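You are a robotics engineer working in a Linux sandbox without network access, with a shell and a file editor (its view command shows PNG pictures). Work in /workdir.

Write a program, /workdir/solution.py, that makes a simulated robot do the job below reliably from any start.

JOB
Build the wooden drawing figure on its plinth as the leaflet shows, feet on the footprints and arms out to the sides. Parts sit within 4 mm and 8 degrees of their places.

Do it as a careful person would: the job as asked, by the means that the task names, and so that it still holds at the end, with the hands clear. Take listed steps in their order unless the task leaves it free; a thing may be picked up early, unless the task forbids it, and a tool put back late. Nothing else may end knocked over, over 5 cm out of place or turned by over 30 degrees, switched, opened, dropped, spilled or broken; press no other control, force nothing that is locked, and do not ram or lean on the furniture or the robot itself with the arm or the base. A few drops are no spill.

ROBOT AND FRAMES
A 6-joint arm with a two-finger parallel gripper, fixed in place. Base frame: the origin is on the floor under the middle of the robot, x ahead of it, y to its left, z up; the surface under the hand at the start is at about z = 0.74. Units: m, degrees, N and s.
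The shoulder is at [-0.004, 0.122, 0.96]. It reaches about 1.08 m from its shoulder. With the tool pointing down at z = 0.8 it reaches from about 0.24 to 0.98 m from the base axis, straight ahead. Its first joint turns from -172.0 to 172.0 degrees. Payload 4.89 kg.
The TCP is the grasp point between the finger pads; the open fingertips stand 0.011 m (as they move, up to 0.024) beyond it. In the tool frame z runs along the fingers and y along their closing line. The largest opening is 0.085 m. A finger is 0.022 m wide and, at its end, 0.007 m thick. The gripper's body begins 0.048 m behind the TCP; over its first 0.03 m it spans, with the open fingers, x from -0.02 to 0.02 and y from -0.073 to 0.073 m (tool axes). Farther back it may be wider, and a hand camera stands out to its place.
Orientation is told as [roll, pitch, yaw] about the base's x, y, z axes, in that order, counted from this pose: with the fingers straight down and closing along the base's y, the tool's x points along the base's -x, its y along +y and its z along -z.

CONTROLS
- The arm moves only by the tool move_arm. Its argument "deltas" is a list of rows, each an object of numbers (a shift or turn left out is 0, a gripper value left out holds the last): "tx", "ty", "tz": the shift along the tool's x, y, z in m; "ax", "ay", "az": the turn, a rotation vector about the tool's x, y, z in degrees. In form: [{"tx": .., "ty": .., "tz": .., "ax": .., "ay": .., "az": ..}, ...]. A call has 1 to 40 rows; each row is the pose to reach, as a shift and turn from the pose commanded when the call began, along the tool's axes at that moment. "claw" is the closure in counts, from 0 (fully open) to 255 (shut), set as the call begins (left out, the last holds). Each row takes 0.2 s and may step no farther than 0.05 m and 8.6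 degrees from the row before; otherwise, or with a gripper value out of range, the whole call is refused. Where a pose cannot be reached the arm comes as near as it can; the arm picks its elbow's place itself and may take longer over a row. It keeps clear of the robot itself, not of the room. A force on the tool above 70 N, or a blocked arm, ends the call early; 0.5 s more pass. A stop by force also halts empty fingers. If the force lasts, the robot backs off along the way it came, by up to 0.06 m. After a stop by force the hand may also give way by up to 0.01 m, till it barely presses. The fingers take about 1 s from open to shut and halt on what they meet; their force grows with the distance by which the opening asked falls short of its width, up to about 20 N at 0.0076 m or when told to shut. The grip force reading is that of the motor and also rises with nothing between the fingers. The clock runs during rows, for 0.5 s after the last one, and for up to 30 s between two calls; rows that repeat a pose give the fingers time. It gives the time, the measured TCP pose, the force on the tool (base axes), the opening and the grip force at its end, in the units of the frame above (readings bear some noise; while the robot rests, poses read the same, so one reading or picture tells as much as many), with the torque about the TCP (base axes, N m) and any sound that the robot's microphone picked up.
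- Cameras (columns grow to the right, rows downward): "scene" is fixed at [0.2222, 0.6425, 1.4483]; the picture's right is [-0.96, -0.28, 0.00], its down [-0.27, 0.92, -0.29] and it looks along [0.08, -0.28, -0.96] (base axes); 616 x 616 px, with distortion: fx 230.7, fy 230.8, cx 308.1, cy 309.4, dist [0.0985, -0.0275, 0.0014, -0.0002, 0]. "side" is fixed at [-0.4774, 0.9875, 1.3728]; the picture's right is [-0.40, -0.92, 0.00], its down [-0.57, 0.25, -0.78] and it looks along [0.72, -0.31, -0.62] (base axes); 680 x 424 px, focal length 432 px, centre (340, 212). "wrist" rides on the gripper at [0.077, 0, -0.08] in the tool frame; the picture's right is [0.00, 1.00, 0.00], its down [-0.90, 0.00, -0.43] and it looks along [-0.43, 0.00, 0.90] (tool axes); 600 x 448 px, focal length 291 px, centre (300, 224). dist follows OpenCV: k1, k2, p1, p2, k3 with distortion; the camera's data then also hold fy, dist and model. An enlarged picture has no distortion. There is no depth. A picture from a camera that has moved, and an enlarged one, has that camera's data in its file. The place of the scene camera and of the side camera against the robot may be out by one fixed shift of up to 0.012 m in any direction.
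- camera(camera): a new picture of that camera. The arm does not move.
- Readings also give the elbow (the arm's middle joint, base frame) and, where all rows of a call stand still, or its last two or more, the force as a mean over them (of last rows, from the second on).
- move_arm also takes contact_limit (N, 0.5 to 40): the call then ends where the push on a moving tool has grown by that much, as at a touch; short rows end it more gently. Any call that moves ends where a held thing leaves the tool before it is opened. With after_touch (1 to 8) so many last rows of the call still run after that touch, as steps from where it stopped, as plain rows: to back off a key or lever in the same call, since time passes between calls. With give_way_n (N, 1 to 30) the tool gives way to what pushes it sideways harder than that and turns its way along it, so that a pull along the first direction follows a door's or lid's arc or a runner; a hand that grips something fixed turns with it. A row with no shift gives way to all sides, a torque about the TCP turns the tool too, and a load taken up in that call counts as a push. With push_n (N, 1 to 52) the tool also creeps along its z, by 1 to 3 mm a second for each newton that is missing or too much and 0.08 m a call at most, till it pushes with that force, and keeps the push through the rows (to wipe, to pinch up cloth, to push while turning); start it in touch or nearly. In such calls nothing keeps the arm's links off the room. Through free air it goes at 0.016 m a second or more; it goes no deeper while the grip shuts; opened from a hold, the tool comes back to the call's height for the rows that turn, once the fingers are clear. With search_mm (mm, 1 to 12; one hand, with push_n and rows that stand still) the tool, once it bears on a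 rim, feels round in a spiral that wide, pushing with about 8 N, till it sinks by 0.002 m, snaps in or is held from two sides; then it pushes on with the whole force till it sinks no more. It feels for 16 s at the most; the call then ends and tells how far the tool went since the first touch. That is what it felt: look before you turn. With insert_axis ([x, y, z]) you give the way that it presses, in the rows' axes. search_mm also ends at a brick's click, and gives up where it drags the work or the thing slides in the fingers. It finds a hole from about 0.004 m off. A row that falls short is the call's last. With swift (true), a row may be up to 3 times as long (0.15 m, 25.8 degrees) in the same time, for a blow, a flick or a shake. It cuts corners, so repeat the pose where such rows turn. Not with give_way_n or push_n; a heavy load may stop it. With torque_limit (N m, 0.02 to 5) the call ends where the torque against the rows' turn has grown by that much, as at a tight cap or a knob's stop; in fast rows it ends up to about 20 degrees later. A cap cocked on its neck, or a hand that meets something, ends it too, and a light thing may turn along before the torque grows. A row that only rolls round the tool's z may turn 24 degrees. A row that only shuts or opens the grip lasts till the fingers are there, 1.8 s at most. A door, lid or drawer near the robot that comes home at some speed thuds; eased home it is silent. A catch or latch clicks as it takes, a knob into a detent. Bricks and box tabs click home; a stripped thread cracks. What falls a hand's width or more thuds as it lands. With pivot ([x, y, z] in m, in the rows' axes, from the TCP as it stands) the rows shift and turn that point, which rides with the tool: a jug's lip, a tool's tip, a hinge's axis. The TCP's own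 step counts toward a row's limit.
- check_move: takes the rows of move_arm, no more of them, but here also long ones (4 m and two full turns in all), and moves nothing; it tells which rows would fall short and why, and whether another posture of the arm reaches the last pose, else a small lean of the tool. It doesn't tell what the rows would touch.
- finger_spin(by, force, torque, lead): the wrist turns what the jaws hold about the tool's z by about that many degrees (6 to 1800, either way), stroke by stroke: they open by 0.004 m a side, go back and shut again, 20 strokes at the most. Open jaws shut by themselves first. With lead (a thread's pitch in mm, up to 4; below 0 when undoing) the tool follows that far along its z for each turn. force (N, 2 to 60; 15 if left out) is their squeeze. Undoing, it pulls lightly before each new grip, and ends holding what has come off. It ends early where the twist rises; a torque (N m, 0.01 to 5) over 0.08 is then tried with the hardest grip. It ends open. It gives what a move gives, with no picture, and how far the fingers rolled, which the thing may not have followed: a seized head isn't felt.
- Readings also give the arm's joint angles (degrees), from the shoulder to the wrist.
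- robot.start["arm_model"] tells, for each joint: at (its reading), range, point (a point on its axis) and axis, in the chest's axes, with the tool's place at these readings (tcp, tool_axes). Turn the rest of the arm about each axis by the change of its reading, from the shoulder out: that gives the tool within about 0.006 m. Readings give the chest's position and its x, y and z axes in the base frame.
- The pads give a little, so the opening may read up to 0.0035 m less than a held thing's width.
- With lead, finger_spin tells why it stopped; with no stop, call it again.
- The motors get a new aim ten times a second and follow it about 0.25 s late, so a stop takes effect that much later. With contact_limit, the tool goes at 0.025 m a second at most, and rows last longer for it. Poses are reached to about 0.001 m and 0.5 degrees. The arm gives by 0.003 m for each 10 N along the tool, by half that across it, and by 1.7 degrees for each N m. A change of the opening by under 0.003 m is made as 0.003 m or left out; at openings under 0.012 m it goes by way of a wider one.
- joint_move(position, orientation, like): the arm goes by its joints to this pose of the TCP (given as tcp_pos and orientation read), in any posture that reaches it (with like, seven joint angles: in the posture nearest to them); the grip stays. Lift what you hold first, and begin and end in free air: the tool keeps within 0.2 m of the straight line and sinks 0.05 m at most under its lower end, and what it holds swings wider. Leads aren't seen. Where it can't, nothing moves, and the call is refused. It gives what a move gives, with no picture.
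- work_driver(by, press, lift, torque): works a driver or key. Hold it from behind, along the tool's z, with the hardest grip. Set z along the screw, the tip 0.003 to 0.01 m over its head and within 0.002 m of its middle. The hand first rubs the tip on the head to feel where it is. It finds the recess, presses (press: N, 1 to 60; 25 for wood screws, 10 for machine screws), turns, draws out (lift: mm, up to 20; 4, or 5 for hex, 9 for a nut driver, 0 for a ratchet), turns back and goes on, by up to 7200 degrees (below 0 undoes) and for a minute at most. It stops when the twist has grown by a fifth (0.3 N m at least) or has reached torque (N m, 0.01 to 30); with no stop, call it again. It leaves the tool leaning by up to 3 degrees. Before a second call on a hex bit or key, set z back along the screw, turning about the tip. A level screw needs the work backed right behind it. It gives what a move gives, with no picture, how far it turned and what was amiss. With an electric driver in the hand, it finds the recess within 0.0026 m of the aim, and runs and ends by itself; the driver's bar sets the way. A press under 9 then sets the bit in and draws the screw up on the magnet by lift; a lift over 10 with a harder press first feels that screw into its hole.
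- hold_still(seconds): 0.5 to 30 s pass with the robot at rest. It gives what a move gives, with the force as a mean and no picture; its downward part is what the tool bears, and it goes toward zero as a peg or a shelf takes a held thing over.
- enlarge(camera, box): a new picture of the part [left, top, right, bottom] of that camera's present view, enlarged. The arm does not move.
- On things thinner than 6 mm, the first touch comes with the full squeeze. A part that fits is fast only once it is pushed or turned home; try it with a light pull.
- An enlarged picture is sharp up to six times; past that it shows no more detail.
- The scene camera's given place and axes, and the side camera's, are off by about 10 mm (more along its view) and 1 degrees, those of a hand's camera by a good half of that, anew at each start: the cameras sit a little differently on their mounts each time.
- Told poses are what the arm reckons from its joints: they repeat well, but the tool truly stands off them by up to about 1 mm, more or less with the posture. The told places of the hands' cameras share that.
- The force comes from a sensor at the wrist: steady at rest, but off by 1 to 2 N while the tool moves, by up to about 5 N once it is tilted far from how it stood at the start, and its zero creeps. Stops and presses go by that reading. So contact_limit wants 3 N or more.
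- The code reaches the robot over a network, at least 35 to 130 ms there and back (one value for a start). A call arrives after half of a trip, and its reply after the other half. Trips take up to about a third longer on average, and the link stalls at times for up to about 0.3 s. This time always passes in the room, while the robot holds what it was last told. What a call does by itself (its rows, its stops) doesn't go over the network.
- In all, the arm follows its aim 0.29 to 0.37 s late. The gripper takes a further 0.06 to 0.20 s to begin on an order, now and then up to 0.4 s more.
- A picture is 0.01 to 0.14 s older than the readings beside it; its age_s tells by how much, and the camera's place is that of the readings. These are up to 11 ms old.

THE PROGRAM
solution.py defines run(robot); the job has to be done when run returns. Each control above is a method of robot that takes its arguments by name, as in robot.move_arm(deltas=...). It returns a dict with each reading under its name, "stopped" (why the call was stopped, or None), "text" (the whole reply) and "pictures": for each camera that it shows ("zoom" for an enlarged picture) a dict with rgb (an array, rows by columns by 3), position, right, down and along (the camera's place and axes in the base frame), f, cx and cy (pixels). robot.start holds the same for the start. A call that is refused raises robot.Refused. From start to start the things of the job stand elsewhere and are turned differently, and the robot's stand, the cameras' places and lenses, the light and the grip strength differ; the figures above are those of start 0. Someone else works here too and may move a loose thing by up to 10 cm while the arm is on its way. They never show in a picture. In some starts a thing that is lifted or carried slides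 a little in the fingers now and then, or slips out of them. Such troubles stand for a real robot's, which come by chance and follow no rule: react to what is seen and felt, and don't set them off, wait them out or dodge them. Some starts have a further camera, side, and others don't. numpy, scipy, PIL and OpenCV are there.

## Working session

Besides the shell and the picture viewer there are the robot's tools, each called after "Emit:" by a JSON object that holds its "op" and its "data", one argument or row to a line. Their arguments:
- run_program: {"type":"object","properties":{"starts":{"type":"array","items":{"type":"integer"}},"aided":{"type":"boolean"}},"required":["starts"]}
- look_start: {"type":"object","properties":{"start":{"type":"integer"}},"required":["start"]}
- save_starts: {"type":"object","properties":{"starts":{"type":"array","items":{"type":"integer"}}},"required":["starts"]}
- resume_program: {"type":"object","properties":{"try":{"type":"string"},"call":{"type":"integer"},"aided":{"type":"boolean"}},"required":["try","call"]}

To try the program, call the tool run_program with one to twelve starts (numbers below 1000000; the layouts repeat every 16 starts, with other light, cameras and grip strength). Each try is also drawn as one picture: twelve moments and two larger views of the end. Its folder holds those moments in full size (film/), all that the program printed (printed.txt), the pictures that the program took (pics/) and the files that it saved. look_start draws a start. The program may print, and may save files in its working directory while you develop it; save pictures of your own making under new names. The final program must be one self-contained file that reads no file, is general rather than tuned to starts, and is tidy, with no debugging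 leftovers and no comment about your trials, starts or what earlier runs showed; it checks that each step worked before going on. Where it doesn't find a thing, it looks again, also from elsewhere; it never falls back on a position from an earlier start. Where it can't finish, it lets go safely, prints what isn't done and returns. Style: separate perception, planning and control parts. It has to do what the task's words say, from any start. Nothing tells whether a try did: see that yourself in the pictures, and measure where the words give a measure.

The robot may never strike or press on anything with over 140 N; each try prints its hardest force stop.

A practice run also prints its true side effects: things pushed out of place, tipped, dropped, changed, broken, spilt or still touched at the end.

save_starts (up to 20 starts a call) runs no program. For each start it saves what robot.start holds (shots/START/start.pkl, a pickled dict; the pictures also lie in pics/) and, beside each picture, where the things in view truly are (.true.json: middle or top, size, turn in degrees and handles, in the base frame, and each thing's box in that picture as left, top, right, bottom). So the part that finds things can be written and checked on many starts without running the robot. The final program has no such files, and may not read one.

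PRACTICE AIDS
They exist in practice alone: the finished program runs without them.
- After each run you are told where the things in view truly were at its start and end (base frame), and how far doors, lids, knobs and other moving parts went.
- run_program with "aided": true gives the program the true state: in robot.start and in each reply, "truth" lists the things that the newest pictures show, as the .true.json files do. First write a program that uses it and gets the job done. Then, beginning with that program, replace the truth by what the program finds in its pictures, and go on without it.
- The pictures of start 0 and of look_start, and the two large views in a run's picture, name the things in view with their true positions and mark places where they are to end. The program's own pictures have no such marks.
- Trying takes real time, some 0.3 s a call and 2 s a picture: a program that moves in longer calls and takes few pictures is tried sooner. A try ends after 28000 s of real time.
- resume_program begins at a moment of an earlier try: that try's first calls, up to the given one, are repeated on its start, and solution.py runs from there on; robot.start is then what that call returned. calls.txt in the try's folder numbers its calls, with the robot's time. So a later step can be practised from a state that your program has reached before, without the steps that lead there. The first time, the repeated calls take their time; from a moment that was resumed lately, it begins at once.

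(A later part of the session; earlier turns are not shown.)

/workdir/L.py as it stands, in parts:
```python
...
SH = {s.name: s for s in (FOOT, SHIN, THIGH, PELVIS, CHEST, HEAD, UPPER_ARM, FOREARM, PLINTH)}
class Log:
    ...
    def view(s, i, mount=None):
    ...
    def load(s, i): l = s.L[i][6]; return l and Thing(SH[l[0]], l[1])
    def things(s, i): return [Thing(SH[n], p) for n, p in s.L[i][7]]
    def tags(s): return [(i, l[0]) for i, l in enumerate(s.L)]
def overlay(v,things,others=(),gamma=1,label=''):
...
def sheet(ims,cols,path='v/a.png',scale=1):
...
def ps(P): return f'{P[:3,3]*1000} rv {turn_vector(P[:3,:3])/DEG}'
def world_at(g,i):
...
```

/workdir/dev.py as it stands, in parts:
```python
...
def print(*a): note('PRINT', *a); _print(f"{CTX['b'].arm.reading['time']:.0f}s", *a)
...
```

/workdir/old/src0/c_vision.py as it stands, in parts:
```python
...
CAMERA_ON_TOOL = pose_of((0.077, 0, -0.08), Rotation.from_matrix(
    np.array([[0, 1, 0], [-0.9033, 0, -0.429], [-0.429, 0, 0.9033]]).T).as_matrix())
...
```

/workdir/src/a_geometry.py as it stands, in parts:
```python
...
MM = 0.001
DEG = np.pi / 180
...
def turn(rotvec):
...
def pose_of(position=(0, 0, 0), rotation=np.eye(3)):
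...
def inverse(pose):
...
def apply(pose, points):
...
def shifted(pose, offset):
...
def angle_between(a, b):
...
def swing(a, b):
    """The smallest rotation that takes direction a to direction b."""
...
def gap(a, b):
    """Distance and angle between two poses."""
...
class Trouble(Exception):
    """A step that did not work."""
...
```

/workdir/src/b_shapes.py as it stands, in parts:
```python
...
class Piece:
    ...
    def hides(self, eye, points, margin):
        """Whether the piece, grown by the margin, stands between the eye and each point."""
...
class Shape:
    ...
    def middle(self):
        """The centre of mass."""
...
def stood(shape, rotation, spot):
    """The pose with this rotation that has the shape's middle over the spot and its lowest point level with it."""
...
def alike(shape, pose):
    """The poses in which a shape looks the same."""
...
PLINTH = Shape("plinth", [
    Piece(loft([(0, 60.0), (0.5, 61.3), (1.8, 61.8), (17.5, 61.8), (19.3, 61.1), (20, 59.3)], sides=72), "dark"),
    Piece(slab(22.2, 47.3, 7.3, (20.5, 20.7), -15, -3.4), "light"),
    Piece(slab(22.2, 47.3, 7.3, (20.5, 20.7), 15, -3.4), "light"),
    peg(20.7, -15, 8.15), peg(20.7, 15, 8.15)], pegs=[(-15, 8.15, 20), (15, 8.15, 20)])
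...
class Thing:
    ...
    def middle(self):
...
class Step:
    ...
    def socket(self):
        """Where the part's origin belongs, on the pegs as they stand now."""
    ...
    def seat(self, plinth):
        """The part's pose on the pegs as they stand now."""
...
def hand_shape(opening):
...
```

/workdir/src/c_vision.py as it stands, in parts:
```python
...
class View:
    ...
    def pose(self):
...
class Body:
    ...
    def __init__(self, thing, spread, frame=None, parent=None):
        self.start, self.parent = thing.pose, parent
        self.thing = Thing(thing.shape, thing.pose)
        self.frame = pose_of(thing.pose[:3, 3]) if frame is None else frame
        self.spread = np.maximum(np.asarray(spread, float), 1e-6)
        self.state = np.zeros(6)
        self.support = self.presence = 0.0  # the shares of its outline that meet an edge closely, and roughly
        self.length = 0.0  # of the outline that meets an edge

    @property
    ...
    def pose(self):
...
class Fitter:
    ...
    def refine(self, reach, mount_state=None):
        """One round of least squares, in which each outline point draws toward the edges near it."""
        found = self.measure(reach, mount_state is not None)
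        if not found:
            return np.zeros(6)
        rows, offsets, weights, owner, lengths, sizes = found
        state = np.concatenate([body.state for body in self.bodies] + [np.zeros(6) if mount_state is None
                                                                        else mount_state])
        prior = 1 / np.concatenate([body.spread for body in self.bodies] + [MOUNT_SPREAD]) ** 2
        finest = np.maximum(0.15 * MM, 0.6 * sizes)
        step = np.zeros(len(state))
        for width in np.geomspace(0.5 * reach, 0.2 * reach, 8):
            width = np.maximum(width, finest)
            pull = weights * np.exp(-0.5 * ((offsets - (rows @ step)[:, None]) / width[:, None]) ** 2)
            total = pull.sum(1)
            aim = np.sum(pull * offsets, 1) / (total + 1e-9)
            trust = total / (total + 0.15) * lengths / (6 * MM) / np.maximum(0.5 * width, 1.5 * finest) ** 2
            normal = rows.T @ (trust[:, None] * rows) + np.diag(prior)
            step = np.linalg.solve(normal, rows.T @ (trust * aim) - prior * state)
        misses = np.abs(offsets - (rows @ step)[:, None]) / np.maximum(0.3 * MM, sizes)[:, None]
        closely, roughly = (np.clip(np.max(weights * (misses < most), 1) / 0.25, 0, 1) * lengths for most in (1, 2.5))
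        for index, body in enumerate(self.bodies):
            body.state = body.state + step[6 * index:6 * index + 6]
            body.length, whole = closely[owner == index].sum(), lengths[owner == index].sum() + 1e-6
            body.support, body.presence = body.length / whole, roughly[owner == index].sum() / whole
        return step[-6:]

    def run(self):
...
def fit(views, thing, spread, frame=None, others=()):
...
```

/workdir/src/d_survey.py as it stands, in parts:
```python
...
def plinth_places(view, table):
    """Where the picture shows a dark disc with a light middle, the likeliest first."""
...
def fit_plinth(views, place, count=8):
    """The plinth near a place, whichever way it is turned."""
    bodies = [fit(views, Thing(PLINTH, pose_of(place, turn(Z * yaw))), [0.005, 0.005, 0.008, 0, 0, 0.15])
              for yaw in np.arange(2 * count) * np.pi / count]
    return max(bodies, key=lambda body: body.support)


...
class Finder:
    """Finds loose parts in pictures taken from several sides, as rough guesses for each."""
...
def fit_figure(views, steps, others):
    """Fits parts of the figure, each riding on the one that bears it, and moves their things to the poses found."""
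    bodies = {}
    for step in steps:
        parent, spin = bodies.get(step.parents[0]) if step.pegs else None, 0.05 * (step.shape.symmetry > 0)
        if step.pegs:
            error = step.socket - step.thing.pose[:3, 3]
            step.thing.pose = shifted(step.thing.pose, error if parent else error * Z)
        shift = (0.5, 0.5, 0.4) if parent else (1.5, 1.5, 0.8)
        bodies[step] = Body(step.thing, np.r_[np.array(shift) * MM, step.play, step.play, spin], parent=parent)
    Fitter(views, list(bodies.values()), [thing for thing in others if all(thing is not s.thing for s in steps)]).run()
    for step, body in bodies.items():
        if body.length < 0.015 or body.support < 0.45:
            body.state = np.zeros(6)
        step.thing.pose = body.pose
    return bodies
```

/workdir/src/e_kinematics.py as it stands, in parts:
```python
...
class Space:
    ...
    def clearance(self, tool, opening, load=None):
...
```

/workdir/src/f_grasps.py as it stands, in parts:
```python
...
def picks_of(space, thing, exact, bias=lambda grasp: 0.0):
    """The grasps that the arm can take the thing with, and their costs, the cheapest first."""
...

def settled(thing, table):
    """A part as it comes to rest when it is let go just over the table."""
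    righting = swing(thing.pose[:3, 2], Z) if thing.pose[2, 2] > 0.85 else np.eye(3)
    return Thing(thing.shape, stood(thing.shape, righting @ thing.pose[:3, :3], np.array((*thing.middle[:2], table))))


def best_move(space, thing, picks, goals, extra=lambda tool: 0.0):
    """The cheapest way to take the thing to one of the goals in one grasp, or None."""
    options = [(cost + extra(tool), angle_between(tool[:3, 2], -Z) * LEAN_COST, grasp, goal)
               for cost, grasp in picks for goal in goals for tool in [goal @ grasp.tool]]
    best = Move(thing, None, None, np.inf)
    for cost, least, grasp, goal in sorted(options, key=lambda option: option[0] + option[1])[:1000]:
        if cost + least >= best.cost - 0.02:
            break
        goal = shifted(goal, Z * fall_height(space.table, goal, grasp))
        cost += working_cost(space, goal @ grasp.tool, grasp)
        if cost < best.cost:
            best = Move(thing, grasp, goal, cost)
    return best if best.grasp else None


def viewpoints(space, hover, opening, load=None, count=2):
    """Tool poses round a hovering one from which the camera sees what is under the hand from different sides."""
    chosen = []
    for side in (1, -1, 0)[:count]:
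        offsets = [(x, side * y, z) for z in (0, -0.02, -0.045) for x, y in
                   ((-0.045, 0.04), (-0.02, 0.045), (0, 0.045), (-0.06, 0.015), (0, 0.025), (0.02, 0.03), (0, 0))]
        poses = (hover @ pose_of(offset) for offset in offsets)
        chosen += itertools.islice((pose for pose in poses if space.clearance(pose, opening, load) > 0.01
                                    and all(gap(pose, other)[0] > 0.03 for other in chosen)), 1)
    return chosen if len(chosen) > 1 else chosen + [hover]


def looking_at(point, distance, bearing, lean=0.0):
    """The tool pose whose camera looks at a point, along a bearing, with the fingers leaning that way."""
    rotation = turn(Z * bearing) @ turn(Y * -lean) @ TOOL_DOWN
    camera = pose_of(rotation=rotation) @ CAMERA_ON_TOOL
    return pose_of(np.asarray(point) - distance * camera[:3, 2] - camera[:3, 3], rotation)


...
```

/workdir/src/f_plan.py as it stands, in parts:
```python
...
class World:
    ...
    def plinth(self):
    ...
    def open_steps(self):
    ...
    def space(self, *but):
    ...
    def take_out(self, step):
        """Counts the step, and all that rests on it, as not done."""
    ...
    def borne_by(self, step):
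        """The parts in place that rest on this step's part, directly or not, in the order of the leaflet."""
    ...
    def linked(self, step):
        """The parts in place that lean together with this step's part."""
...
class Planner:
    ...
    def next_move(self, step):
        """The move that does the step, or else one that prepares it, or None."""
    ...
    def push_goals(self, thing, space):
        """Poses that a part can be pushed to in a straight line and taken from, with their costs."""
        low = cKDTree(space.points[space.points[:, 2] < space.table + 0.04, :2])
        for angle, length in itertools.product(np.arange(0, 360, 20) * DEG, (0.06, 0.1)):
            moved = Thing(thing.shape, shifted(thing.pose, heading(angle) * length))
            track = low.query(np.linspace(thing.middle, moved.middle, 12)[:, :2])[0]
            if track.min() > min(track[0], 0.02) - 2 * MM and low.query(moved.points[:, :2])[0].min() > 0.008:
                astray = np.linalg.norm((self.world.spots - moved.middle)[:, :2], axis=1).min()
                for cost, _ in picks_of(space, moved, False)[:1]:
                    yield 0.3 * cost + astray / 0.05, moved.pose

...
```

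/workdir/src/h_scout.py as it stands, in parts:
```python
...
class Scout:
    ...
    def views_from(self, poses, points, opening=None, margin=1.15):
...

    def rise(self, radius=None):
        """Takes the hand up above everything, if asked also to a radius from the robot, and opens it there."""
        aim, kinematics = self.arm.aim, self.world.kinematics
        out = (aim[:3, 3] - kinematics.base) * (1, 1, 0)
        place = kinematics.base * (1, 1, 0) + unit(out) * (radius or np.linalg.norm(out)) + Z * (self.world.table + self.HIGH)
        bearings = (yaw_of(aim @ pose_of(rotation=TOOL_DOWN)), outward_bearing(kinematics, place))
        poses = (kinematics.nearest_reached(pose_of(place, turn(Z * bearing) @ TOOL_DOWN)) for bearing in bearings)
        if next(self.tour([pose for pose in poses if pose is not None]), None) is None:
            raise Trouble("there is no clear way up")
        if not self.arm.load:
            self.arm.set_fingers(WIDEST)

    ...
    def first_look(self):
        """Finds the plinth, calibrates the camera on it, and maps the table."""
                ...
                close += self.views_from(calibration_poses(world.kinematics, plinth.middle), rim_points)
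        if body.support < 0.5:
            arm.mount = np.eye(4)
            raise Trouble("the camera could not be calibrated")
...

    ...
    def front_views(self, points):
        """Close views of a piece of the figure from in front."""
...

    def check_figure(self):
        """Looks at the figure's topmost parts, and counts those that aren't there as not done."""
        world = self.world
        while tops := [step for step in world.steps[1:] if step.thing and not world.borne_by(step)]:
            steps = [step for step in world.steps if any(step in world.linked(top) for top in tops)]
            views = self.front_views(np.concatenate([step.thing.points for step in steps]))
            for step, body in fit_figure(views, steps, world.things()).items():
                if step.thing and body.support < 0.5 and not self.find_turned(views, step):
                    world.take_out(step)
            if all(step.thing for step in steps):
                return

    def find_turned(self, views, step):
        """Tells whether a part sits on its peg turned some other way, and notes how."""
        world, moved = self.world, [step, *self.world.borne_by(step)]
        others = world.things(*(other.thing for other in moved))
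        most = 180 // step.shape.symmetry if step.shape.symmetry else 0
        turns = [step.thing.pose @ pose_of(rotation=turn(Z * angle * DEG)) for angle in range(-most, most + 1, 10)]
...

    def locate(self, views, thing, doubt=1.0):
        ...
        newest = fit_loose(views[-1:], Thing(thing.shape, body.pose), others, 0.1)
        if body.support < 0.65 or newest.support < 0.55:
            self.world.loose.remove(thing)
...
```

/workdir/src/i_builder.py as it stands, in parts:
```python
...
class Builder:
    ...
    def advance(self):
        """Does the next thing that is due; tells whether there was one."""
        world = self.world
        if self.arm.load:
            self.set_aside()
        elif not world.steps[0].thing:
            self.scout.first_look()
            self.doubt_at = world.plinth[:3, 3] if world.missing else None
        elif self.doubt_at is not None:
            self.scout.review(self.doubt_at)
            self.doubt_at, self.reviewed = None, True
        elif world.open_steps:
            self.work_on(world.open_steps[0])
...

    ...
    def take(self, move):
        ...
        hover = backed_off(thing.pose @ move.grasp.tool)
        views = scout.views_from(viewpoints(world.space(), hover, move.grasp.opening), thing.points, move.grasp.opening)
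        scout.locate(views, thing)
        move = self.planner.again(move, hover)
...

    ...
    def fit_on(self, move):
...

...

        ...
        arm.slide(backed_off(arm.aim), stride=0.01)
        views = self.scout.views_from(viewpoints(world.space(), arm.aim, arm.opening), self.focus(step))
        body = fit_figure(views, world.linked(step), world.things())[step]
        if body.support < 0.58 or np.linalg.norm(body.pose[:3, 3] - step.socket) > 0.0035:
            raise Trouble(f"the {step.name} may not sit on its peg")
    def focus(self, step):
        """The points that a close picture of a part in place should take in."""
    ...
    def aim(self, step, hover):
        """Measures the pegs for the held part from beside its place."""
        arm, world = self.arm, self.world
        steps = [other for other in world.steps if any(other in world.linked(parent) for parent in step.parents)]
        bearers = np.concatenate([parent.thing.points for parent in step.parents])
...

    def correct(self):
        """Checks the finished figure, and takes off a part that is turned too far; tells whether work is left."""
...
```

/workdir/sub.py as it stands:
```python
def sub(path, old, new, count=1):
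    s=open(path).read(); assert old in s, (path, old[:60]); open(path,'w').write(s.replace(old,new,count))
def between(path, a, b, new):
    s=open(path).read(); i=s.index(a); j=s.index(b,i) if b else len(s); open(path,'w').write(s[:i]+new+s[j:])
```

```bash
cd /workdir && cp -r src old/v19 && cat > q.py <<'EOF'
from sub import *
sub('src/c_vision.py','''        self.support = self.presence = 0.0  # the shares of its outline that meet an edge closely, and roughly
        self.length = 0.0  # of the outline that meets an edge
''','''        self.length = 0.0  # of its outline, as far as that is in sight
        self.support = self.presence = 0.0  # the shares of that outline that meet an edge closely, and roughly

    @property
    def seen(self):
        return self.presence > 0.72
''')
sub('src/c_vision.py','''            body.length, whole = closely[owner == index].sum(), lengths[owner == index].sum() + 1e-6
            body.support, body.presence = body.length / whole, roughly[owner == index].sum() / whole
''','''            body.length = lengths[owner == index].sum()
            body.support, body.presence = (met[owner == index].sum() / (body.length + 1e-6) for met in (closely, roughly))
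''')
sub('src/d_survey.py','if body.length < 0.015 or body.support < 0.45:','if body.length < 0.02 or not body.seen:')
between('src/f_grasps.py','def viewpoints(','def looking_at(','''def share_in_sight(tool, points, screens):
    """The share of the points that the wrist camera sees past things that ride with the tool."""
    local = apply(inverse(tool), points)
    ahead = apply(inverse(CAMERA_ON_TOOL), local)
    seen = np.all(np.abs(ahead[:, :2]) < ahead[:, 2:] * (0.95, 0.7), 1)
    for screen in screens:
        eye, targets = (apply(inverse(screen.pose), some) for some in (CAMERA_ON_TOOL[:3, 3], local))
        for piece in screen.shape.pieces:
            seen &= ~piece.hides(eye, targets, MM)
    return seen.mean()


def viewpoints(space, hover, points, opening, load=None):
    """Tool poses round a hovering one from which the camera sees the points from two sides."""
    screens, chosen = [Thing(hand_shape(round(opening, 3)), np.eye(4))] + [load] * bool(load), []
    points = points[::len(points) // 60 + 1]
    for side in (1, -1):
        poses = [hover @ pose_of((x, side * y, z)) for z in (0, -0.02, -0.045, -0.075) for x, y in
                 ((-0.045, 0.04), (-0.02, 0.045), (0, 0.045), (-0.06, 0.015), (-0.07, 0.05), (0, 0.065), (0, 0.025),
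                  (0.02, 0.03), (0, 0))]
        poses.sort(key=lambda pose: -min(share_in_sight(pose, points, screens), 0.8))
        chosen += itertools.islice((pose for pose in poses if space.clearance(pose, opening, load) > 0.01
                                    and all(gap(pose, other)[0] > 0.03 for other in chosen)), 1)
    return chosen if len(chosen) > 1 else chosen + [hover]


''')
B='src/i_builder.py'
sub(B,'''        views = scout.views_from(viewpoints(world.space(), hover, move.grasp.opening), thing.points, move.grasp.opening)
''','''        views = scout.views_round(hover, thing.points, thing.points, move.grasp.opening)
''')
sub(B,'''        views = self.scout.views_from(viewpoints(world.space(), arm.aim, arm.opening), self.focus(step))
        body = fit_figure(views, world.linked(step), world.things())[step]
        if body.support < 0.58 or np''','''        views = self.scout.views_round(arm.aim, step.thing.points, self.focus(step))
        body = fit_figure(views, world.linked(step), world.things())[step]
        if not body.seen or np''')
between(B,'''        arm, world = self.arm, self.world
        steps = [other''','    def correct(','''        world = self.world
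        steps = [other for other in world.steps if any(other in world.linked(parent) for parent in step.parents)]
        bearers = np.concatenate([parent.thing.points for parent in step.parents])
        views = self.scout.views_round(hover, bearers[np.linalg.norm(bearers - step.socket, axis=1) < 0.025],
                                       bearers[bearers[:, 2] > step.socket[2] - 0.06], margin=1.4)
        bodies = fit_figure(views, steps, world.things())
        if any(bodies[parent].length > 0.02 and not bodies[parent].seen for parent in step.parents):
            raise Trouble(f"the peg for the {step.name} is not where it was")

''')
S='src/h_scout.py'
sub(S,'''    def rise(self, radius=None):''','''    def views_round(self, hover, wanted, points, opening=None, margin=1.15):
        """Close views of the points from beside a hovering pose, chosen so that the hand doesn't hide the wanted ones."""
        poses = viewpoints(self.world.space(), hover, wanted, opening or self.arm.opening, self.arm.load)
        return self.views_from(poses, points, opening, margin)

    def rise(self, radius=None):''')
sub(S,'''        if body.support < 0.5:
            arm.mount''','''        if not body.seen:
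            arm.mount''')
between(S,'    def check_figure(self):','    def find_turned(','''    def check_figure(self):
        """Looks at the figure's topmost parts and at the places of lost ones, and counts as done what is there."""
        world = self.world
        for step in world.open_steps:
            if step.shape in world.missing and all(parent.thing for parent in step.parents):
                step.thing = Thing(step.shape, step.seat(world.plinth))
        while tops := [step for step in world.steps[1:] if step.thing and not world.borne_by(step)]:
            steps = [step for step in world.steps if any(step in world.linked(top) for top in tops)]
            views = self.front_views(np.concatenate([step.thing.points for step in steps]))
            seen = {step for step, body in fit_figure(views, steps, world.things()).items() if body.seen}
            for step in steps:
                if step.thing and seen.isdisjoint([step, *world.borne_by(step)]) and not self.find_turned(views, step):
                    world.take_out(step)
            if all(step.thing for step in steps):
                return

''')
sub(S,'''key=lambda body: body.support)
        if body.support < 0.62 or np''','''key=lambda body: body.support)
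        if body.presence < 0.8 or np''')
sub(S,"if body.support < 0.65 or newest.support < 0.55:","if not (body.support > 0.58 and body.seen and newest.seen):")
EOF
python3 q.py && ./build.sh && grep -n "support" src/h_scout.py src/i_builder.py
cat > q.py <<'EOF'
from L import *
import os
for r in sys.argv[1:]:
    if not os.path.exists(f'runs/{r}/log.pkl'): continue
    g=Log(r); tags=g.tags()
    ids=[i for i,t in tags if t.startswith('find_plinth')]
    out=[]
    for i in ids:
        v=g.view(i)
        if v.focal<300:
            pl=plinth_places(v,.74); k=0; continue
        b=fit_plinth([v],pl[k]); k+=1
        out.append('%d: %.2f %.2f'%(i,b.support,b.presence))
    cp=[i for i,t in tags if 'check_plinth' in t]
    for i in cp:
        if i-1 in cp: continue
        vs=[g.view(j) for j in (i,i+1) if j in cp]; T=g.things(i)
        b=fit(vs,T[0],[4*MM,4*MM,.3*MM,0,0,.03],others=T)
        b2=fit(vs,Thing(PLINTH,shifted(T[0].pose,(.02,.01,0))),[4*MM,4*MM,.3*MM,0,0,.03],others=T[1:])
        out.append('cp%d: %.2f %.2f (moved %.2f %.2f)'%(i,b.support,b.presence,b2.support,b2.presence))
    print(r,out)
EOF
export OMP_NUM_THREADS=1; (python3 q.py $(ls runs | grep -E '^01[789]') > o1.txt 2>&1) & (python3 q.py $(ls runs | grep -E '^01[3-6]') > o2.txt 2>&1); wait; cat o1.txt o2.txt
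```

```text
src/h_scout.py:63:                if body.support > 0.58:
src/h_scout.py:152:        if body.support < 0.45:
src/h_scout.py:157:        if body.support > 0.45 and gap(body.pose, plinth.pose)[0] > 2 * MM:
src/h_scout.py:185:                    for pose in turns), key=lambda body: body.support)
src/h_scout.py:198:        if not (body.support > 0.58 and body.seen and newest.seen):
src/i_builder.py:160:        if body.support > 0.55:
017_start102 ['1: 0.90 0.94', 'cp84: 0.90 0.99 (moved 0.90 0.99)', 'cp151: 0.85 0.96 (moved 0.19 0.32)', 'cp206: 0.91 0.97 (moved 0.17 0.34)', 'cp247: 0.93 0.98 (moved 0.18 0.32)']
017_start103 ['1: 0.99 1.00', 'cp96: 0.90 0.97 (moved 0.24 0.40)', 'cp131: 0.91 0.97 (moved 0.26 0.40)', 'cp176: 0.90 0.97 (moved 0.26 0.42)', 'cp243: 0.90 0.97 (moved 0.24 0.42)']
017_start97 ['1: 0.84 0.94', 'cp128: 0.74 0.97 (moved 0.74 0.97)', 'cp160: 0.67 0.93 (moved 0.67 0.93)', 'cp175: 0.67 0.93 (moved 0.67 0.93)', 'cp187: 0.70 0.93 (moved 0.70 0.93)', 'cp199: 0.72 0.93 (moved 0.72 0.93)', 'cp211: 0.63 0.92 (moved 0.63 0.93)', 'cp223: 0.63 0.92 (moved 0.63 0.92)', 'cp235: 0.73 0.93 (moved 0.72 0.93)', 'cp247: 0.67 0.94 (moved 0.66 0.93)', 'cp259: 0.75 0.93 (moved 0.75 0.93)', 'cp271: 0.72 0.93 (moved 0.72 0.93)', 'cp283: 0.78 0.94 (moved 0.78 0.94)', 'cp295: 0.72 0.93 (moved 0.72 0.93)']
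018_start97 ['1: 0.84 0.94']
018_start98 ['1: 0.96 0.99', 'cp79: 0.95 0.99 (moved 0.95 0.99)']
019_start100 ['5: 0.86 0.97', 'cp87: 0.77 0.96 (moved 0.78 0.96)', 'cp157: 0.83 0.94 (moved 0.21 0.35)', 'cp177: 0.77 0.94 (moved 0.19 0.34)', 'cp217: 0.76 0.94 (moved 0.19 0.34)', 'cp248: 0.76 0.93 (moved 0.24 0.45)', 'cp270: 0.72 0.94 (moved 0.22 0.44)', 'cp284: 0.70 0.93 (moved 0.16 0.32)', 'cp314: 0.68 0.93 (moved 0.23 0.40)', 'cp390: 0.68 0.93 (moved 0.17 0.33)', 'cp460: 0.78 0.94 (moved 0.17 0.34)']
019_start96 ['1: 0.94 0.96', 'cp74: 0.69 0.95 (moved 0.70 0.95)', 'cp137: 0.74 0.94 (moved 0.74 0.94)', 'cp160: 0.85 0.95 (moved 0.86 0.95)', 'cp188: 0.73 0.94 (moved 0.73 0.94)', 'cp203: 0.64 0.94 (moved 0.64 0.94)', 'cp215: 0.81 0.94 (moved 0.81 0.94)']
019_start97 ['1: 0.84 0.94', 'cp74: 0.68 0.97 (moved 0.66 0.96)', 'cp146: 0.71 0.97 (moved 0.27 0.51)', 'cp164: 0.81 0.97 (moved 0.27 0.50)', 'cp200: 0.71 0.97 (moved 0.27 0.52)', 'cp248: 0.77 0.97 (moved 0.27 0.50)', 'cp296: 0.75 0.96 (moved 0.27 0.55)']
019_start99 ['1: 0.79 0.86', 'cp65: 0.97 0.99 (moved 0.97 0.99)', 'cp103: 0.90 0.94 (moved 0.90 0.94)', 'cp162: 0.90 0.94 (moved 0.90 0.94)', 'cp219: 0.84 0.94 (moved 0.84 0.94)']
013_start16 []
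013_start21 []
013_start22 []
013_start26 []
013_start28 []
013_start31 []
014_start6 ['1: 0.86 0.93', 'cp134: 0.88 0.92 (moved 0.22 0.45)', 'cp163: 0.75 0.92 (moved 0.18 0.30)', 'cp192: 0.87 0.92 (moved 0.22 0.44)', 'cp221: 0.79 0.92 (moved 0.23 0.44)', 'cp250: 0.87 0.93 (moved 0.21 0.44)', 'cp279: 0.84 0.92 (moved 0.22 0.46)', 'cp310: 0.87 0.93 (moved 0.15 0.30)', 'cp341: 0.87 0.92 (moved 0.22 0.45)', 'cp374: 0.87 0.93 (moved 0.21 0.46)', 'cp405: 0.82 0.92 (moved 0.21 0.45)', 'cp436: 0.87 0.93 (moved 0.23 0.45)', 'cp467: 0.79 0.91 (moved 0.21 0.44)', 'cp500: 0.72 0.92 (moved 0.24 0.46)']
014_start7 ['1: 0.90 0.94', 'cp131: 0.92 0.97 (moved 0.25 0.51)', 'cp139: 0.92 0.96 (moved 0.92 0.96)', 'cp147: 0.92 0.96 (moved 0.25 0.46)', 'cp155: 0.89 0.97 (moved 0.90 0.97)', 'cp163: 0.92 0.96 (moved 0.93 0.96)', 'cp171: 0.92 0.96 (moved 0.92 0.97)', 'cp179: 0.92 0.97 (moved 0.24 0.45)', 'cp187: 0.83 0.97 (moved 0.83 0.96)', 'cp195: 0.91 0.96 (moved 0.91 0.97)', 'cp203: 0.92 0.96 (moved 0.25 0.43)', 'cp211: 0.93 0.97 (moved 0.93 0.97)', 'cp219: 0.76 0.96 (moved 0.75 0.96)', 'cp227: 0.86 0.96 (moved 0.54 0.59)']
016_start33 ['1: 0.91 0.96']
016_start34 ['1: 0.88 0.93', 'cp152: 0.84 0.97 (moved 0.69 0.78)']
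016_start44 ['1: 0.94 0.99', 'cp70: 0.89 0.99 (moved 0.89 0.99)', 'cp82: 0.73 0.99 (moved 0.73 0.99)', 'cp91: 0.87 0.99 (moved 0.87 0.99)', 'cp100: 0.90 1.00 (moved 0.90 1.00)', 'cp109: 0.89 0.99 (moved 0.90 0.99)', 'cp118: 0.93 1.00 (moved 0.93 1.00)', 'cp127: 0.94 1.00 (moved 0.94 1.00)', 'cp136: 0.89 0.99 (moved 0.89 0.99)', 'cp145: 0.88 0.99 (moved 0.89 0.99)', 'cp154: 0.88 0.99 (moved 0.88 0.99)', 'cp163: 0.92 0.99 (moved 0.92 0.99)', 'cp172: 0.77 1.00 (moved 0.77 1.00)', 'cp181: 0.78 0.99 (moved 0.79 0.99)']
016_start47 ['1: 0.98 1.00']
```

```bash
cd /workdir && python3 - <<'EOF'
from sub import *
S='src/h_scout.py'
sub(S,"        if body.support < 0.45:\n            self.rise()","        if not body.seen:\n            self.rise()")
sub(S,"if body.support > 0.45 and gap(","if body.seen and gap(")
EOF
cat > q.py <<'EOF'
from L import *
import os
for r in sys.argv[1:]:
    if not os.path.exists(f'runs/{r}/log.pkl'): continue
    g=Log(r); tags=g.tags()
    cf=[i for i,t in tags if 'check_figure' in t]
    done=set()
    for i in cf:
        if i in done: continue
        ids=[j for j in (i,i+1,i+2) if j in cf]; done|=set(ids)
        vs=[g.view(j) for j in ids]; w=world_at(g,i)
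        key=(r,len(w.open_steps))
        if key in done: continue
        done.add(key)
        out=[]
        for st in w.open_steps:
            if all(p.thing for p in st.parents):
                st.thing=Thing(st.shape,st.seat(w.plinth))
                keep=[(t,t.pose.copy()) for t in w.things()]
                bs=fit_figure(vs,w.linked(st),w.things()); b=bs[st]
                most=180//st.shape.symmetry if st.shape.symmetry else 0
                turns=[st.thing.pose@pose_of(rotation=turn(Z*a*DEG)) for a in range(-most,most+1,10)]
                t=max((fit(vs,Thing(st.shape,p),[1.5*MM,1.5*MM,MM,.08,.08,.08],others=w.things(st.thing)) for p in turns),key=lambda b:b.support)
                out.append('%s %.2f/%d turned %.2f/%d d%.1f'%(st.name,b.presence,b.length*1000,t.presence,t.length*1000,1000*np.linalg.norm(t.pose[:3,3]-st.socket)))
                st.thing=None
                for t,p in keep: t.pose=p
        tops=[s for s in w.steps[1:] if s.thing and not w.borne_by(s)]
        steps=[s for s in w.steps if any(s in w.linked(t) for t in tops)]
        print(r,i,'THERE',' '.join('%s %.2f'%(s.shape.name,b.presence) for s,b in fit_figure(vs,steps,w.things()).items()),'| ABSENT',out,flush=True)
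EOF
export OMP_NUM_THREADS=1; (python3 q.py $(ls runs | grep -E '^01[9]') > o1.txt 2>&1) & (python3 q.py $(ls runs | grep -E '^01[678]') > o2.txt 2>&1); wait; cat o1.txt o2.txt
```

```text
019_start100 88 THERE foot 0.98 | ABSENT ['left foot 0.08/410 turned 0.13/337 d3.3', 'right shin 0.30/200 turned 0.37/212 d5.0']
019_start100 158 THERE thigh 0.97 thigh 0.99 | ABSENT ['pelvis 0.20/414 turned 0.20/402 d3.1']
019_start100 218 THERE chest 0.95 | ABSENT ['head 0.18/178 turned 0.28/214 d4.4', 'right upper arm 0.14/252 turned 0.34/262 d2.6', 'left upper arm 0.17/249 turned 0.34/238 d3.4']
019_start100 249 THERE chest 0.94 head 0.97 | ABSENT ['right upper arm 0.12/394 turned 0.39/252 d2.7', 'left upper arm 0.16/392 turned 0.41/241 d3.3']
019_start100 271 THERE chest 0.92 head 0.98 upper arm 0.91 | ABSENT ['left upper arm 0.16/377 turned 0.39/233 d3.1', 'right forearm 0.15/318 turned 0.18/299 d5.2']
019_start100 318 THERE pelvis 0.70 | ABSENT ['chest 0.85/406 turned 0.84/406 d0.7']
019_start96 76 THERE foot 1.00 | ABSENT ['left foot 0.09/389 turned 0.15/345 d4.1', 'right shin 0.34/179 turned 0.44/204 d5.6']
019_start96 139 THERE thigh 1.00 thigh 1.00 | ABSENT ['pelvis 0.21/421 turned 0.29/366 d4.7']
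019_start97 76 THERE foot 1.00 | ABSENT ['left foot 0.09/400 turned 0.15/350 d6.0', 'right shin 0.31/199 turned 0.36/229 d5.1']
019_start97 148 THERE thigh 1.00 thigh 1.00 | ABSENT ['pelvis 0.21/408 turned 0.27/352 d4.2']
019_start97 202 THERE chest 0.98 | ABSENT ['head 0.21/181 turned 0.29/217 d4.8', 'right upper arm 0.19/259 turned 0.40/221 d3.6', 'left upper arm 0.18/259 turned 0.37/231 d4.4']
019_start99 105 THERE foot 1.00 | ABSENT ['left foot 0.07/468 turned 0.19/415 d4.0', 'right shin 0.49/168 turned 0.42/184 d2.5']
016_start33 181 THERE chest 0.99 head 0.99 upper arm 1.00 upper arm 1.00 forearm 1.00 forearm 0.98 | ABSENT []
016_start34 154 THERE chest 0.97 head 0.97 | ABSENT ['right upper arm 0.33/176 turned 0.39/184 d3.3', 'left upper arm 0.37/205 turned 0.44/246 d3.2']
016_start47 182 THERE chest 1.00 head 1.00 upper arm 1.00 upper arm 1.00 forearm 1.00 forearm 0.99 | ABSENT []
017_start102 86 THERE foot 1.00 | ABSENT ['left foot 0.07/380 turned 0.16/369 d4.0', 'right shin 0.32/188 turned 0.25/216 d4.8']
017_start102 153 THERE shin 1.00 thigh 1.00 | ABSENT ['left thigh 0.17/536 turned 0.33/494 d3.0']
017_start102 208 THERE chest 0.98 | ABSENT ['head 0.23/181 turned 0.30/219 d4.1', 'right upper arm 0.21/261 turned 0.42/212 d3.3', 'left upper arm 0.22/268 turned 0.48/214 d5.9']
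017_start102 249 THERE chest 0.97 head 0.98 upper arm 1.00 | ABSENT ['left upper arm 0.21/379 turned 0.49/237 d4.4', 'right forearm 0.18/350 turned 0.19/259 d5.6']
017_start102 288 THERE chest 0.98 head 0.99 upper arm 1.00 upper arm 1.00 forearm 0.99 forearm 0.99 | ABSENT []
017_start103 97 THERE foot 0.99 shin 1.00 | ABSENT ['left shin 0.19/487 turned 0.35/440 d4.2', 'right thigh 0.31/189 turned 0.34/198 d4.0']
017_start103 132 THERE shin 0.99 thigh 1.00 | ABSENT ['left thigh 0.22/536 turned 0.37/484 d4.3']
017_start103 177 THERE pelvis 0.99 | ABSENT ['chest 0.27/402 turned 0.31/401 d3.0']
017_start103 244 THERE chest 0.98 head 0.97 upper arm 1.00 upper arm 0.97 forearm 0.99 | ABSENT ['left forearm 0.29/296 turned 0.31/316 d4.4']
017_start103 278 THERE chest 0.98 head 1.00 upper arm 1.00 upper arm 0.98 forearm 0.99 forearm 1.00 | ABSENT []
017_start97 130 THERE pelvis 0.98 | ABSENT ['chest 0.14/454 turned 0.26/414 d3.6']
017_start97 162 THERE chest 0.99 | ABSENT ['head 0.21/182 turned 0.29/217 d4.3', 'right upper arm 0.20/256 turned 0.41/219 d3.9', 'left upper arm 0.19/261 turned 0.39/233 d4.8']
```

```bash
cd /workdir && cat > q.py <<'EOF'
from L import *
g=Log('019_start96'); w=world_at(g,204)
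print([(t.shape.name,t.upright) for t in w.loose], w.open_steps[0].name)
p=Planner(w); t0=time.time(); m=p.next_move(w.open_steps[0]); print(time.time()-t0, m and (m.thing.shape.name,m.grasp.width,m.cost,m.step, ps(m.goal)))
g=Log('019_start99'); print([t for t in g.tags() if 104<t[0]<120])
w=world_at(g,108); vs=[g.view(i) for i in range(108,115)]
print([s.name for s in w.missing])
G=list(Finder(vs,w.table,w.things(),list(dict.fromkeys(w.missing))).run(w.plinth[:3,3],.6))
for some in G: print([(t.shape.name,t.upright,apply(inverse(w.plinth),t.middle)*1000) for t in some])
EOF
python3 q.py
cat > q.py <<'EOF'
from L import *
for r in sys.argv[1:]:
    g=Log(r); tags=g.tags()
    for i,t in tags:
        if t.startswith('check_grasp/fit_on'):
            w=world_at(g,i); v=g.view(i); load=g.load(i); opening=g.L[i][5]
            st=w.open_steps[0]
            hover=shifted(v.tool,Z*.005)
            bearers=np.concatenate([p.thing.points for p in st.parents]); want=bearers[np.linalg.norm(bearers-st.socket,axis=1)<.025]
            sc=[Thing(hand_shape(round(opening,3)),np.eye(4)),load]
            t0=time.time(); P=viewpoints(w.space(),hover,want,opening,load); t0=time.time()-t0
            old=[g.view(j).tool for j in (i-2,i-1)]
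            f=lambda P:' '.join('%s %.2f'%(np.round((inverse(hover)@p)[:3,3]*1000).astype(int),share_in_sight(p,want,sc)) for p in P)
            print(r[-3:],'%-16s'%st.name,'old',f(old),'| new',f(P),'%.2fs'%t0)
EOF
python3 q.py 016_start33 019_start100 017_start102
```

```text
[('chest', np.True_), ('head', np.True_), ('upper arm', np.True_), ('upper arm', np.True_), ('forearm', np.True_), ('forearm', np.True_), ('pelvis', np.False_)] pelvis
43.37993907928467 None
[(105, 'views_from/front_views/check_figure'), (106, 'views_from/front_views/check_figure'), (107, 'views_from/front_views/check_figure'), (108, 'search/review/advance'), (109, 'search/review/advance'), (110, 'search/review/advance'), (111, 'search/review/advance'), (112, 'search/review/advance'), (113, 'search/review/advance'), (114, 'search/review/advance'), (115, 'find_parts/search/review'), (116, 'find_parts/search/review'), (117, 'find_parts/search/review'), (118, 'search/review/advance'), (119, 'search/review/advance')]
['foot']
[('foot', np.True_, array([-16.9 ,  45.34,  28.06])), ('foot', np.True_, array([-15.49,  43.92,  28.07])), ('foot', np.False_, array([-16.9 ,  45.34,  27.97])), ('foot', np.False_, array([-15.49,  43.92,  29.02])), ('foot', np.False_, array([-14.07,  45.33,  27.97])), ('foot', np.False_, array([-14.07,  45.33,  28.97]))]
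[('foot', np.False_, array([-395.39,  238.64,   19.03])), ('foot', np.False_, array([-391.14,  242.87,   18.28])), ('foot', np.False_, array([-392.56,  241.47,   21.  ])), ('foot', np.False_, array([-391.14,  242.87,   19.03])), ('foot', np.True_, array([-396.8 ,  234.39,    7.21])), ('foot', np.True_, array([-389.74,  238.63,   19.22]))]
[('foot', np.False_, array([197.11, 230.06,  41.95])), ('foot', np.False_, array([195.69, 228.65,  41.95])), ('foot', np.False_, array([197.11, 230.06,  39.98])), ('foot', np.False_, array([197.11, 230.06,  41.95]))]
t33 right foot       old [-45  40   1] 1.00 [-45 -40   0] 1.00 | new [-45  40   0] 1.00 [-45 -40   0] 1.00 0.07s
t33 right foot       old [-45  41   0] 1.00 [-44 -40   0] 1.00 | new [-45  40   0] 1.00 [-45 -40   0] 1.00 0.03s
t33 left foot        old [-45  40   0] 1.00 [  0 -45  -1] 0.91 | new [-45  40   0] 1.00 [  0 -45   0] 0.91 0.03s
t33 right shin       old [-44  41   0] 1.00 [-45 -40   0] 1.00 | new [-45  40   0] 1.00 [-45 -40   0] 1.00 0.03s
t33 left shin        old [-45  40  -1] 1.00 [-45 -40   0] 1.00 | new [-45  40   0] 1.00 [-45 -40   0] 1.00 0.03s
t33 right thigh      old [-45  40   1] 1.00 [-45 -40   1] 1.00 | new [-45  40   0] 1.00 [-45 -40   0] 1.00 0.03s
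t33 left thigh       old [-45  40   0] 1.00 [-45 -40   0] 1.00 | new [-45  40   0] 1.00 [-45 -40   0] 1.00 0.03s
t33 pelvis           old [-45  40   1] 1.00 [-45 -40   0] 1.00 | new [-45  40   0] 1.00 [-45 -40   0] 1.00 0.03s
t33 chest            old [-45  40   1] 1.00 [-46 -40   0] 1.00 | new [-45  40   0] 1.00 [-45 -40   0] 1.00 0.04s
t33 head             old [-45  40   0] 1.00 [-44 -40  -1] 1.00 | new [-45  40   0] 1.00 [-45 -40   0] 1.00 0.03s
t33 right upper arm  old [-19  45   0] 0.98 [-19 -46  -1] 0.99 | new [-20  45   0] 0.99 [-20 -45   0] 0.98 0.04s
t33 left upper arm   old [-19  47   1] 0.99 [-19 -44  -1] 0.98 | new [-20  45   0] 0.99 [-20 -45   0] 0.99 0.04s
t33 right forearm    old [-43  44   2] 1.00 [-44 -36  -1] 1.00 | new [-45  40   0] 1.00 [-45 -40   0] 1.00 0.03s
t33 left forearm     old [-44  43   1] 1.00 [-44 -36  -1] 1.00 | new [-45  40   0] 1.00 [-45 -40   0] 1.00 0.03s
100 right foot       old [-45  41   1] 1.00 [-44 -39   1] 1.00 | new [-45  40   0] 1.00 [-45 -40   0] 1.00 0.03s
100 left foot        old [-44  41   0] 1.00 [  0 -45   0] 0.91 | new [-45  40   0] 1.00 [  0 -45   0] 0.91 0.03s
100 left foot        old [-44  39   0] 1.00 [  0 -45   0] 0.87 | new [-45  40   0] 1.00 [  0 -45   0] 0.88 0.03s
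100 right shin       old [-45  40   0] 1.00 [-44 -40   0] 1.00 | new [-45  40   0] 1.00 [-45 -40   0] 1.00 0.03s
100 left shin        old [-45  40   0] 1.00 [-45 -39   0] 1.00 | new [-45  40   0] 1.00 [-45 -40   0] 1.00 0.03s
100 right thigh      old [-45  40   1] 1.00 [-45 -39   0] 1.00 | new [-45  40   0] 1.00 [-45 -40   0] 1.00 0.03s
100 left thigh       old [-45  40   0] 1.00 [-45 -39   0] 1.00 | new [-45  40   0] 1.00 [-45 -40   0] 1.00 0.03s
100 pelvis           old [-44  40   0] 1.00 [-44 -41   1] 1.00 | new [-45  40   0] 1.00 [-45 -40   0] 1.00 0.04s
100 chest            old [-44  41   0] 1.00 [-44 -39  -1] 1.00 | new [-45  40   0] 1.00 [-45 -40   0] 1.00 0.04s
100 head             old [-45  40   0] 1.00 [-44 -41   0] 1.00 | new [-45  40   0] 1.00 [-45 -40   0] 1.00 0.03s
100 right upper arm  old [-46  40   0] 1.00 [-46 -39   0] 1.00 | new [-45  40   0] 1.00 [-45 -40   0] 1.00 0.04s
102 right foot       old [-46  41   1] 1.00 [-45 -40   0] 1.00 | new [-45  40   0] 1.00 [-45 -40   0] 1.00 0.03s
102 left foot        old [-45  40   0] 1.00 [  0 -45   0] 0.91 | new [-45  40   0] 1.00 [  0 -45   0] 0.91 0.03s
102 left foot        old [-45  40   0] 1.00 [  0 -45   0] 0.90 | new [-45  40   0] 1.00 [  0 -45   0] 0.91 0.03s
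102 right shin       old [-45  40   0] 1.00 [-46 -39  -1] 1.00 | new [-45  40   0] 1.00 [-45 -40   0] 1.00 0.03s
102 left shin        old [-44  40   1] 1.00 [-44 -40   1] 1.00 | new [-45  40   0] 1.00 [-45 -40   0] 1.00 0.03s
102 right thigh      old [-45  40   0] 1.00 [-45 -40   0] 1.00 | new [-45  40   0] 1.00 [-45 -40   0] 1.00 0.03s
102 left thigh       old [-21  45   1] 1.00 [-46 -40   1] 1.00 | new [-20  45   0] 1.00 [-45 -40   0] 1.00 0.03s
102 pelvis           old [-46  40   0] 1.00 [-46 -40   1] 1.00 | new [-45  40   0] 1.00 [-45 -40   0] 1.00 0.04s
102 chest            old [-46  40   0] 1.00 [-46 -40  -1] 1.00 | new [-45  40   0] 1.00 [-45 -40   0] 1.00 0.04s
102 head             old [-45  40   1] 1.00 [-20 -45   0] 1.00 | new [-45  40   0] 1.00 [-20 -45   0] 1.00 0.03s
102 right upper arm  old [-21  45   1] 0.98 [-21 -45   0] 0.97 | new [-20  45   0] 0.99 [-20 -45   0] 0.98 0.04s
102 left upper arm   old [-46  40   0] 1.00 [-45 -40   0] 1.00 | new [-45  40   0] 1.00 [-45 -40   0] 1.00 0.04s
102 right forearm    old [-43  38   0] 1.00 [-44 -42   2] 1.00 | new [-45  40   0] 1.00 [-45 -40   0] 1.00 0.03s
102 left forearm     old [-48  40   0] 1.00 [-47 -40   0] 1.00 | new [-45  40   0] 1.00 [-45 -40   0] 1.00 0.03s
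```

```bash
cd /workdir && tail -25 runs/019_start96/notes.txt | cut -c1-220; cat > q.py <<'EOF'
from L import *
g=Log('019_start96'); w=world_at(g,204)
back=inverse(w.plinth)
for t in w.loose: print(t.shape.name, apply(back,t.middle)*1000, -t.pose[2,:3], t.points[:,2].min()-w.table)
t=w.loose[-1]
print([x for x in g.tags() if 195<x[0]<206])
ids=[i for i,x in g.tags() if x.startswith('find_parts') and 190<i<204][-3:]
sheet([overlay(g.view(i),[t],w.things(t),.8,i) for i in ids],3)
sp=w.space(t)
P=picks_of(sp,t,False); print(len(P),[(round(c,1),gr.width,round(angle_between((t.pose@gr.tool)[:3,2],-Z)/DEG)) for c,gr in P[:20]])
EOF
python3 q.py
```

```text
[760|188] REVIEW [0.07 0.54 0.97]
[781|193]   fig [190, 191, 192] right thigh state [-0.06 -0.05 -0.42] off [0.05 0.72 0.46] rv [ 0.03 -0.06  0.  ] 0.96 528
[781|193]   fig [190, 191, 192] left thigh state [ 0.07 -0.    0.09] off [0.22 0.48 0.59] rv [0.1  0.06 0.  ] 0.91 527
[781|193] search [0.13 0.71 0.74]
[818|203] ident [200, 201, 202] [0.11 0.54] pelvis~:0.65
[818|203] found ['pelvis~']
[818|203] found []
[818|203] AFTER [('pelvis', [105.0, -132.0, 19.0], [-0.48, 0.78, 0.42])] missing [] next pelvis
[818|203] PRINT Trouble: the pelvis is missing or can't be taken.
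[818|203] REVIEW [0.09 0.77 1.15]
[869|208]   fig [205, 206, 207] right thigh state [-0.2  -0.02 -0.15] off [-0.08  0.56  0.72] rv [ 0.08 -0.04  0.  ] 0.95 532
[869|208]   fig [205, 206, 207] left thigh state [-0.22  0.05  0.37] off [0.03 0.36 0.87] rv [0.17 0.07 0.  ] 0.92 493
[869|208] search [0.13 0.71 0.74]
[893|215] found []
[893|215] AFTER [('pelvis', [105.0, -132.0, 19.0], [-0.48, 0.78, 0.42])] missing [] next pelvis
[893|215] PRINT Trouble: the pelvis is missing or can't be taken.
[893|215] REVIEW [0.25 0.76 1.15]
[947|220]   fig [217, 218, 219] right thigh state [-0.01 -0.01 -0.11] off [-0.08  0.55  0.77] rv [0.11 0.01 0.  ] 0.91 491
[947|220]   fig [217, 218, 219] left thigh state [ 0.   -0.    0.38] off [0.03 0.36 0.88] rv [0.21 0.11 0.  ] 0.93 497
[947|220] search [0.13 0.71 0.74]
[971|227] found []
[971|227] AFTER [('pelvis', [105.0, -132.0, 19.0], [-0.48, 0.78, 0.42])] missing [] next pelvis
[971|227] PRINT Trouble: the pelvis is missing or can't be taken.
[1005|227] PRINT Not done: pelvis, chest, head, right upper arm, left upper arm, right forearm, left forearm
[1005|227] RSS 469 cpu 273
chest [-295.92 -115.78   32.88] [-0. -0. -1.] -0.00018196781048607225
head [148.21  40.97  33.3 ] [ 0.  0. -1.] 0.012157331732673526
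upper arm [342.32 177.16   8.34] [ 0. -0. -1.] -0.00029710127858306734
upper arm [ 127.76 -103.53    8.95] [-0.  0. -1.] 4.312351489388355e-05
forearm [291.45  53.98  40.92] [ 0.  0. -1.] 0.012126658933608758
forearm [243.65 -10.12  40.98] [ 0. -0. -1.] 0.012146409143736325
pelvis [ 104.67 -132.01   19.3 ] [-0.48  0.78  0.42] 6.047740735726226e-05
[(196, 'search/review/advance'), (197, 'search/review/advance'), (198, 'search/review/advance'), (199, 'search/review/advance'), (200, 'find_parts/search/review'), (201, 'find_parts/search/review'), (202, 'find_parts/search/review'), (203, 'views_from/check_plinth/review'), (204, 'views_from/check_plinth/review'), (205, 'views_from/front_views/check_figure')]
0 []
```

View /workdir/v/a.png

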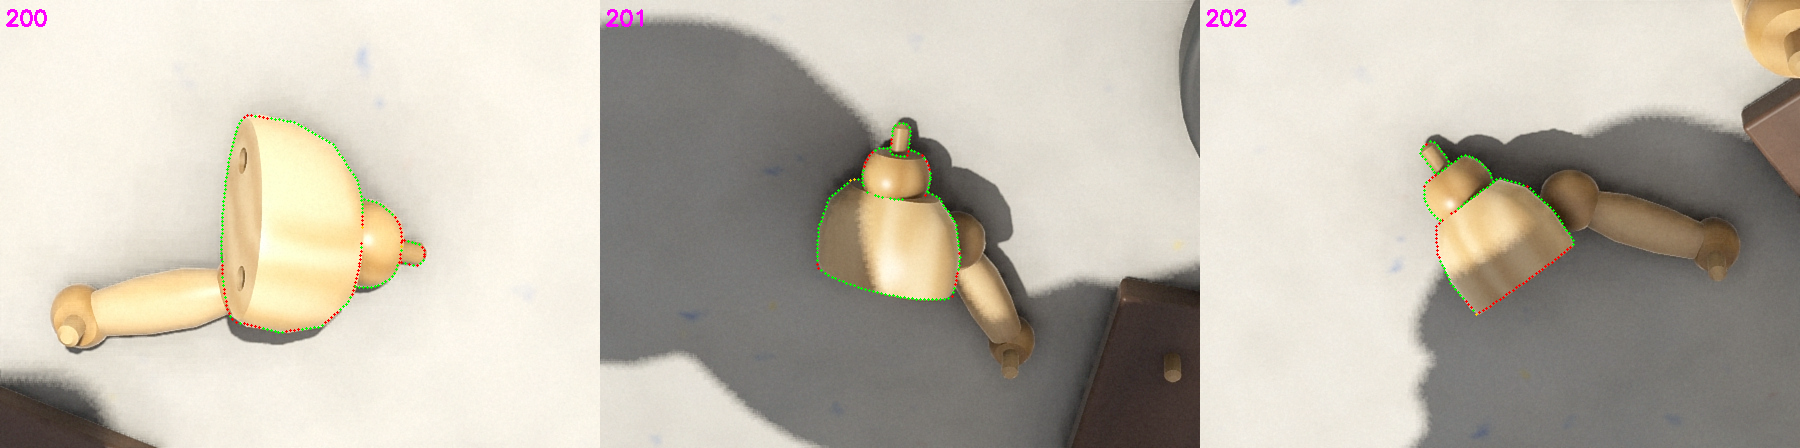

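```bash
cd /workdir && python3 - <<'EOF'
from sub import *
between('src/f_grasps.py','def settled(','def best_move(','''def settled(thing, table):
    """A part as it comes to rest on the table when it is left to itself: in the nearest way that it can."""
    shape, up = thing.shape, thing.pose[2, :3]
    nearest = max((pose[2, :3] for rest in shape.rests for pose in alike(shape, rest)), key=lambda other: other @ up)
    return Thing(shape, stood(shape, thing.pose[:3, :3] @ swing(nearest, up), np.array((*thing.middle[:2], table))))


''')
sub('src/f_plan.py','for cost, _ in picks_of(space, moved, False)[:1]:','for cost, _ in picks_of(space, settled(moved, space.table), False)[:1]:')
EOF
cat > q.py <<'EOF'
from L import *
g=Log('019_start96'); w=world_at(g,204)
back=inverse(w.plinth)
t=w.loose[-1]
print(-settled(t,w.table).pose[2,:3])
p=Planner(w); t0=time.time(); m=p.next_move(w.open_steps[0]); print(time.time()-t0, m and (m.thing.shape.name,m.grasp.width,m.cost,m.step, back[:3,:3]@(m.goal-m.thing.pose)[:3,3]))
for s in SH.values():
    if s is not PLINTH: print(s.name,[(-r[2,:3]).round(2).tolist() for r in s.rests])
EOF
python3 q.py
```

```text
[0.05 0.99 0.16]
92.02093434333801 ('pelvis', 0.0, np.float64(3.285479592390959), None, array([ 0.1 , -0.03, -0.  ]))
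foot [[-0.0, -0.0, -1.0], [1.0, 0.08, -0.0], [-1.0, 0.08, -0.0], [-0.0, -0.56, 0.83], [-0.0, 1.0, -0.0], [0.14, 0.89, 0.43], [-0.0, -1.0, -0.0]]
shin [[-0.0, -0.0, -1.0], [0.99, -0.08, -0.07]]
thigh [[-0.0, -0.0, -1.0], [-0.85, 0.52, -0.08]]
pelvis [[-0.0, -0.0, -1.0], [0.05, 0.99, 0.16]]
chest [[-0.0, -0.0, -1.0], [0.05, 0.98, -0.18]]
head [[-0.0, -0.0, -1.0], [-0.51, -0.84, -0.2], [0.0, -0.0, 1.0]]
upper arm [[-0.0, -0.0, -1.0], [0.03, 0.97, 0.23], [0.03, -0.97, 0.23], [0.07, 0.93, -0.36], [0.07, -0.93, -0.36], [-0.09, -0.62, 0.78]]
forearm [[-0.0, -0.0, -1.0], [-0.04, -1.0, 0.07], [-0.43, 0.9, 0.06], [0.52, 0.85, 0.05], [0.8, -0.59, 0.02], [-0.85, -0.52, 0.01], [0.99, -0.14, 0.0]]
```

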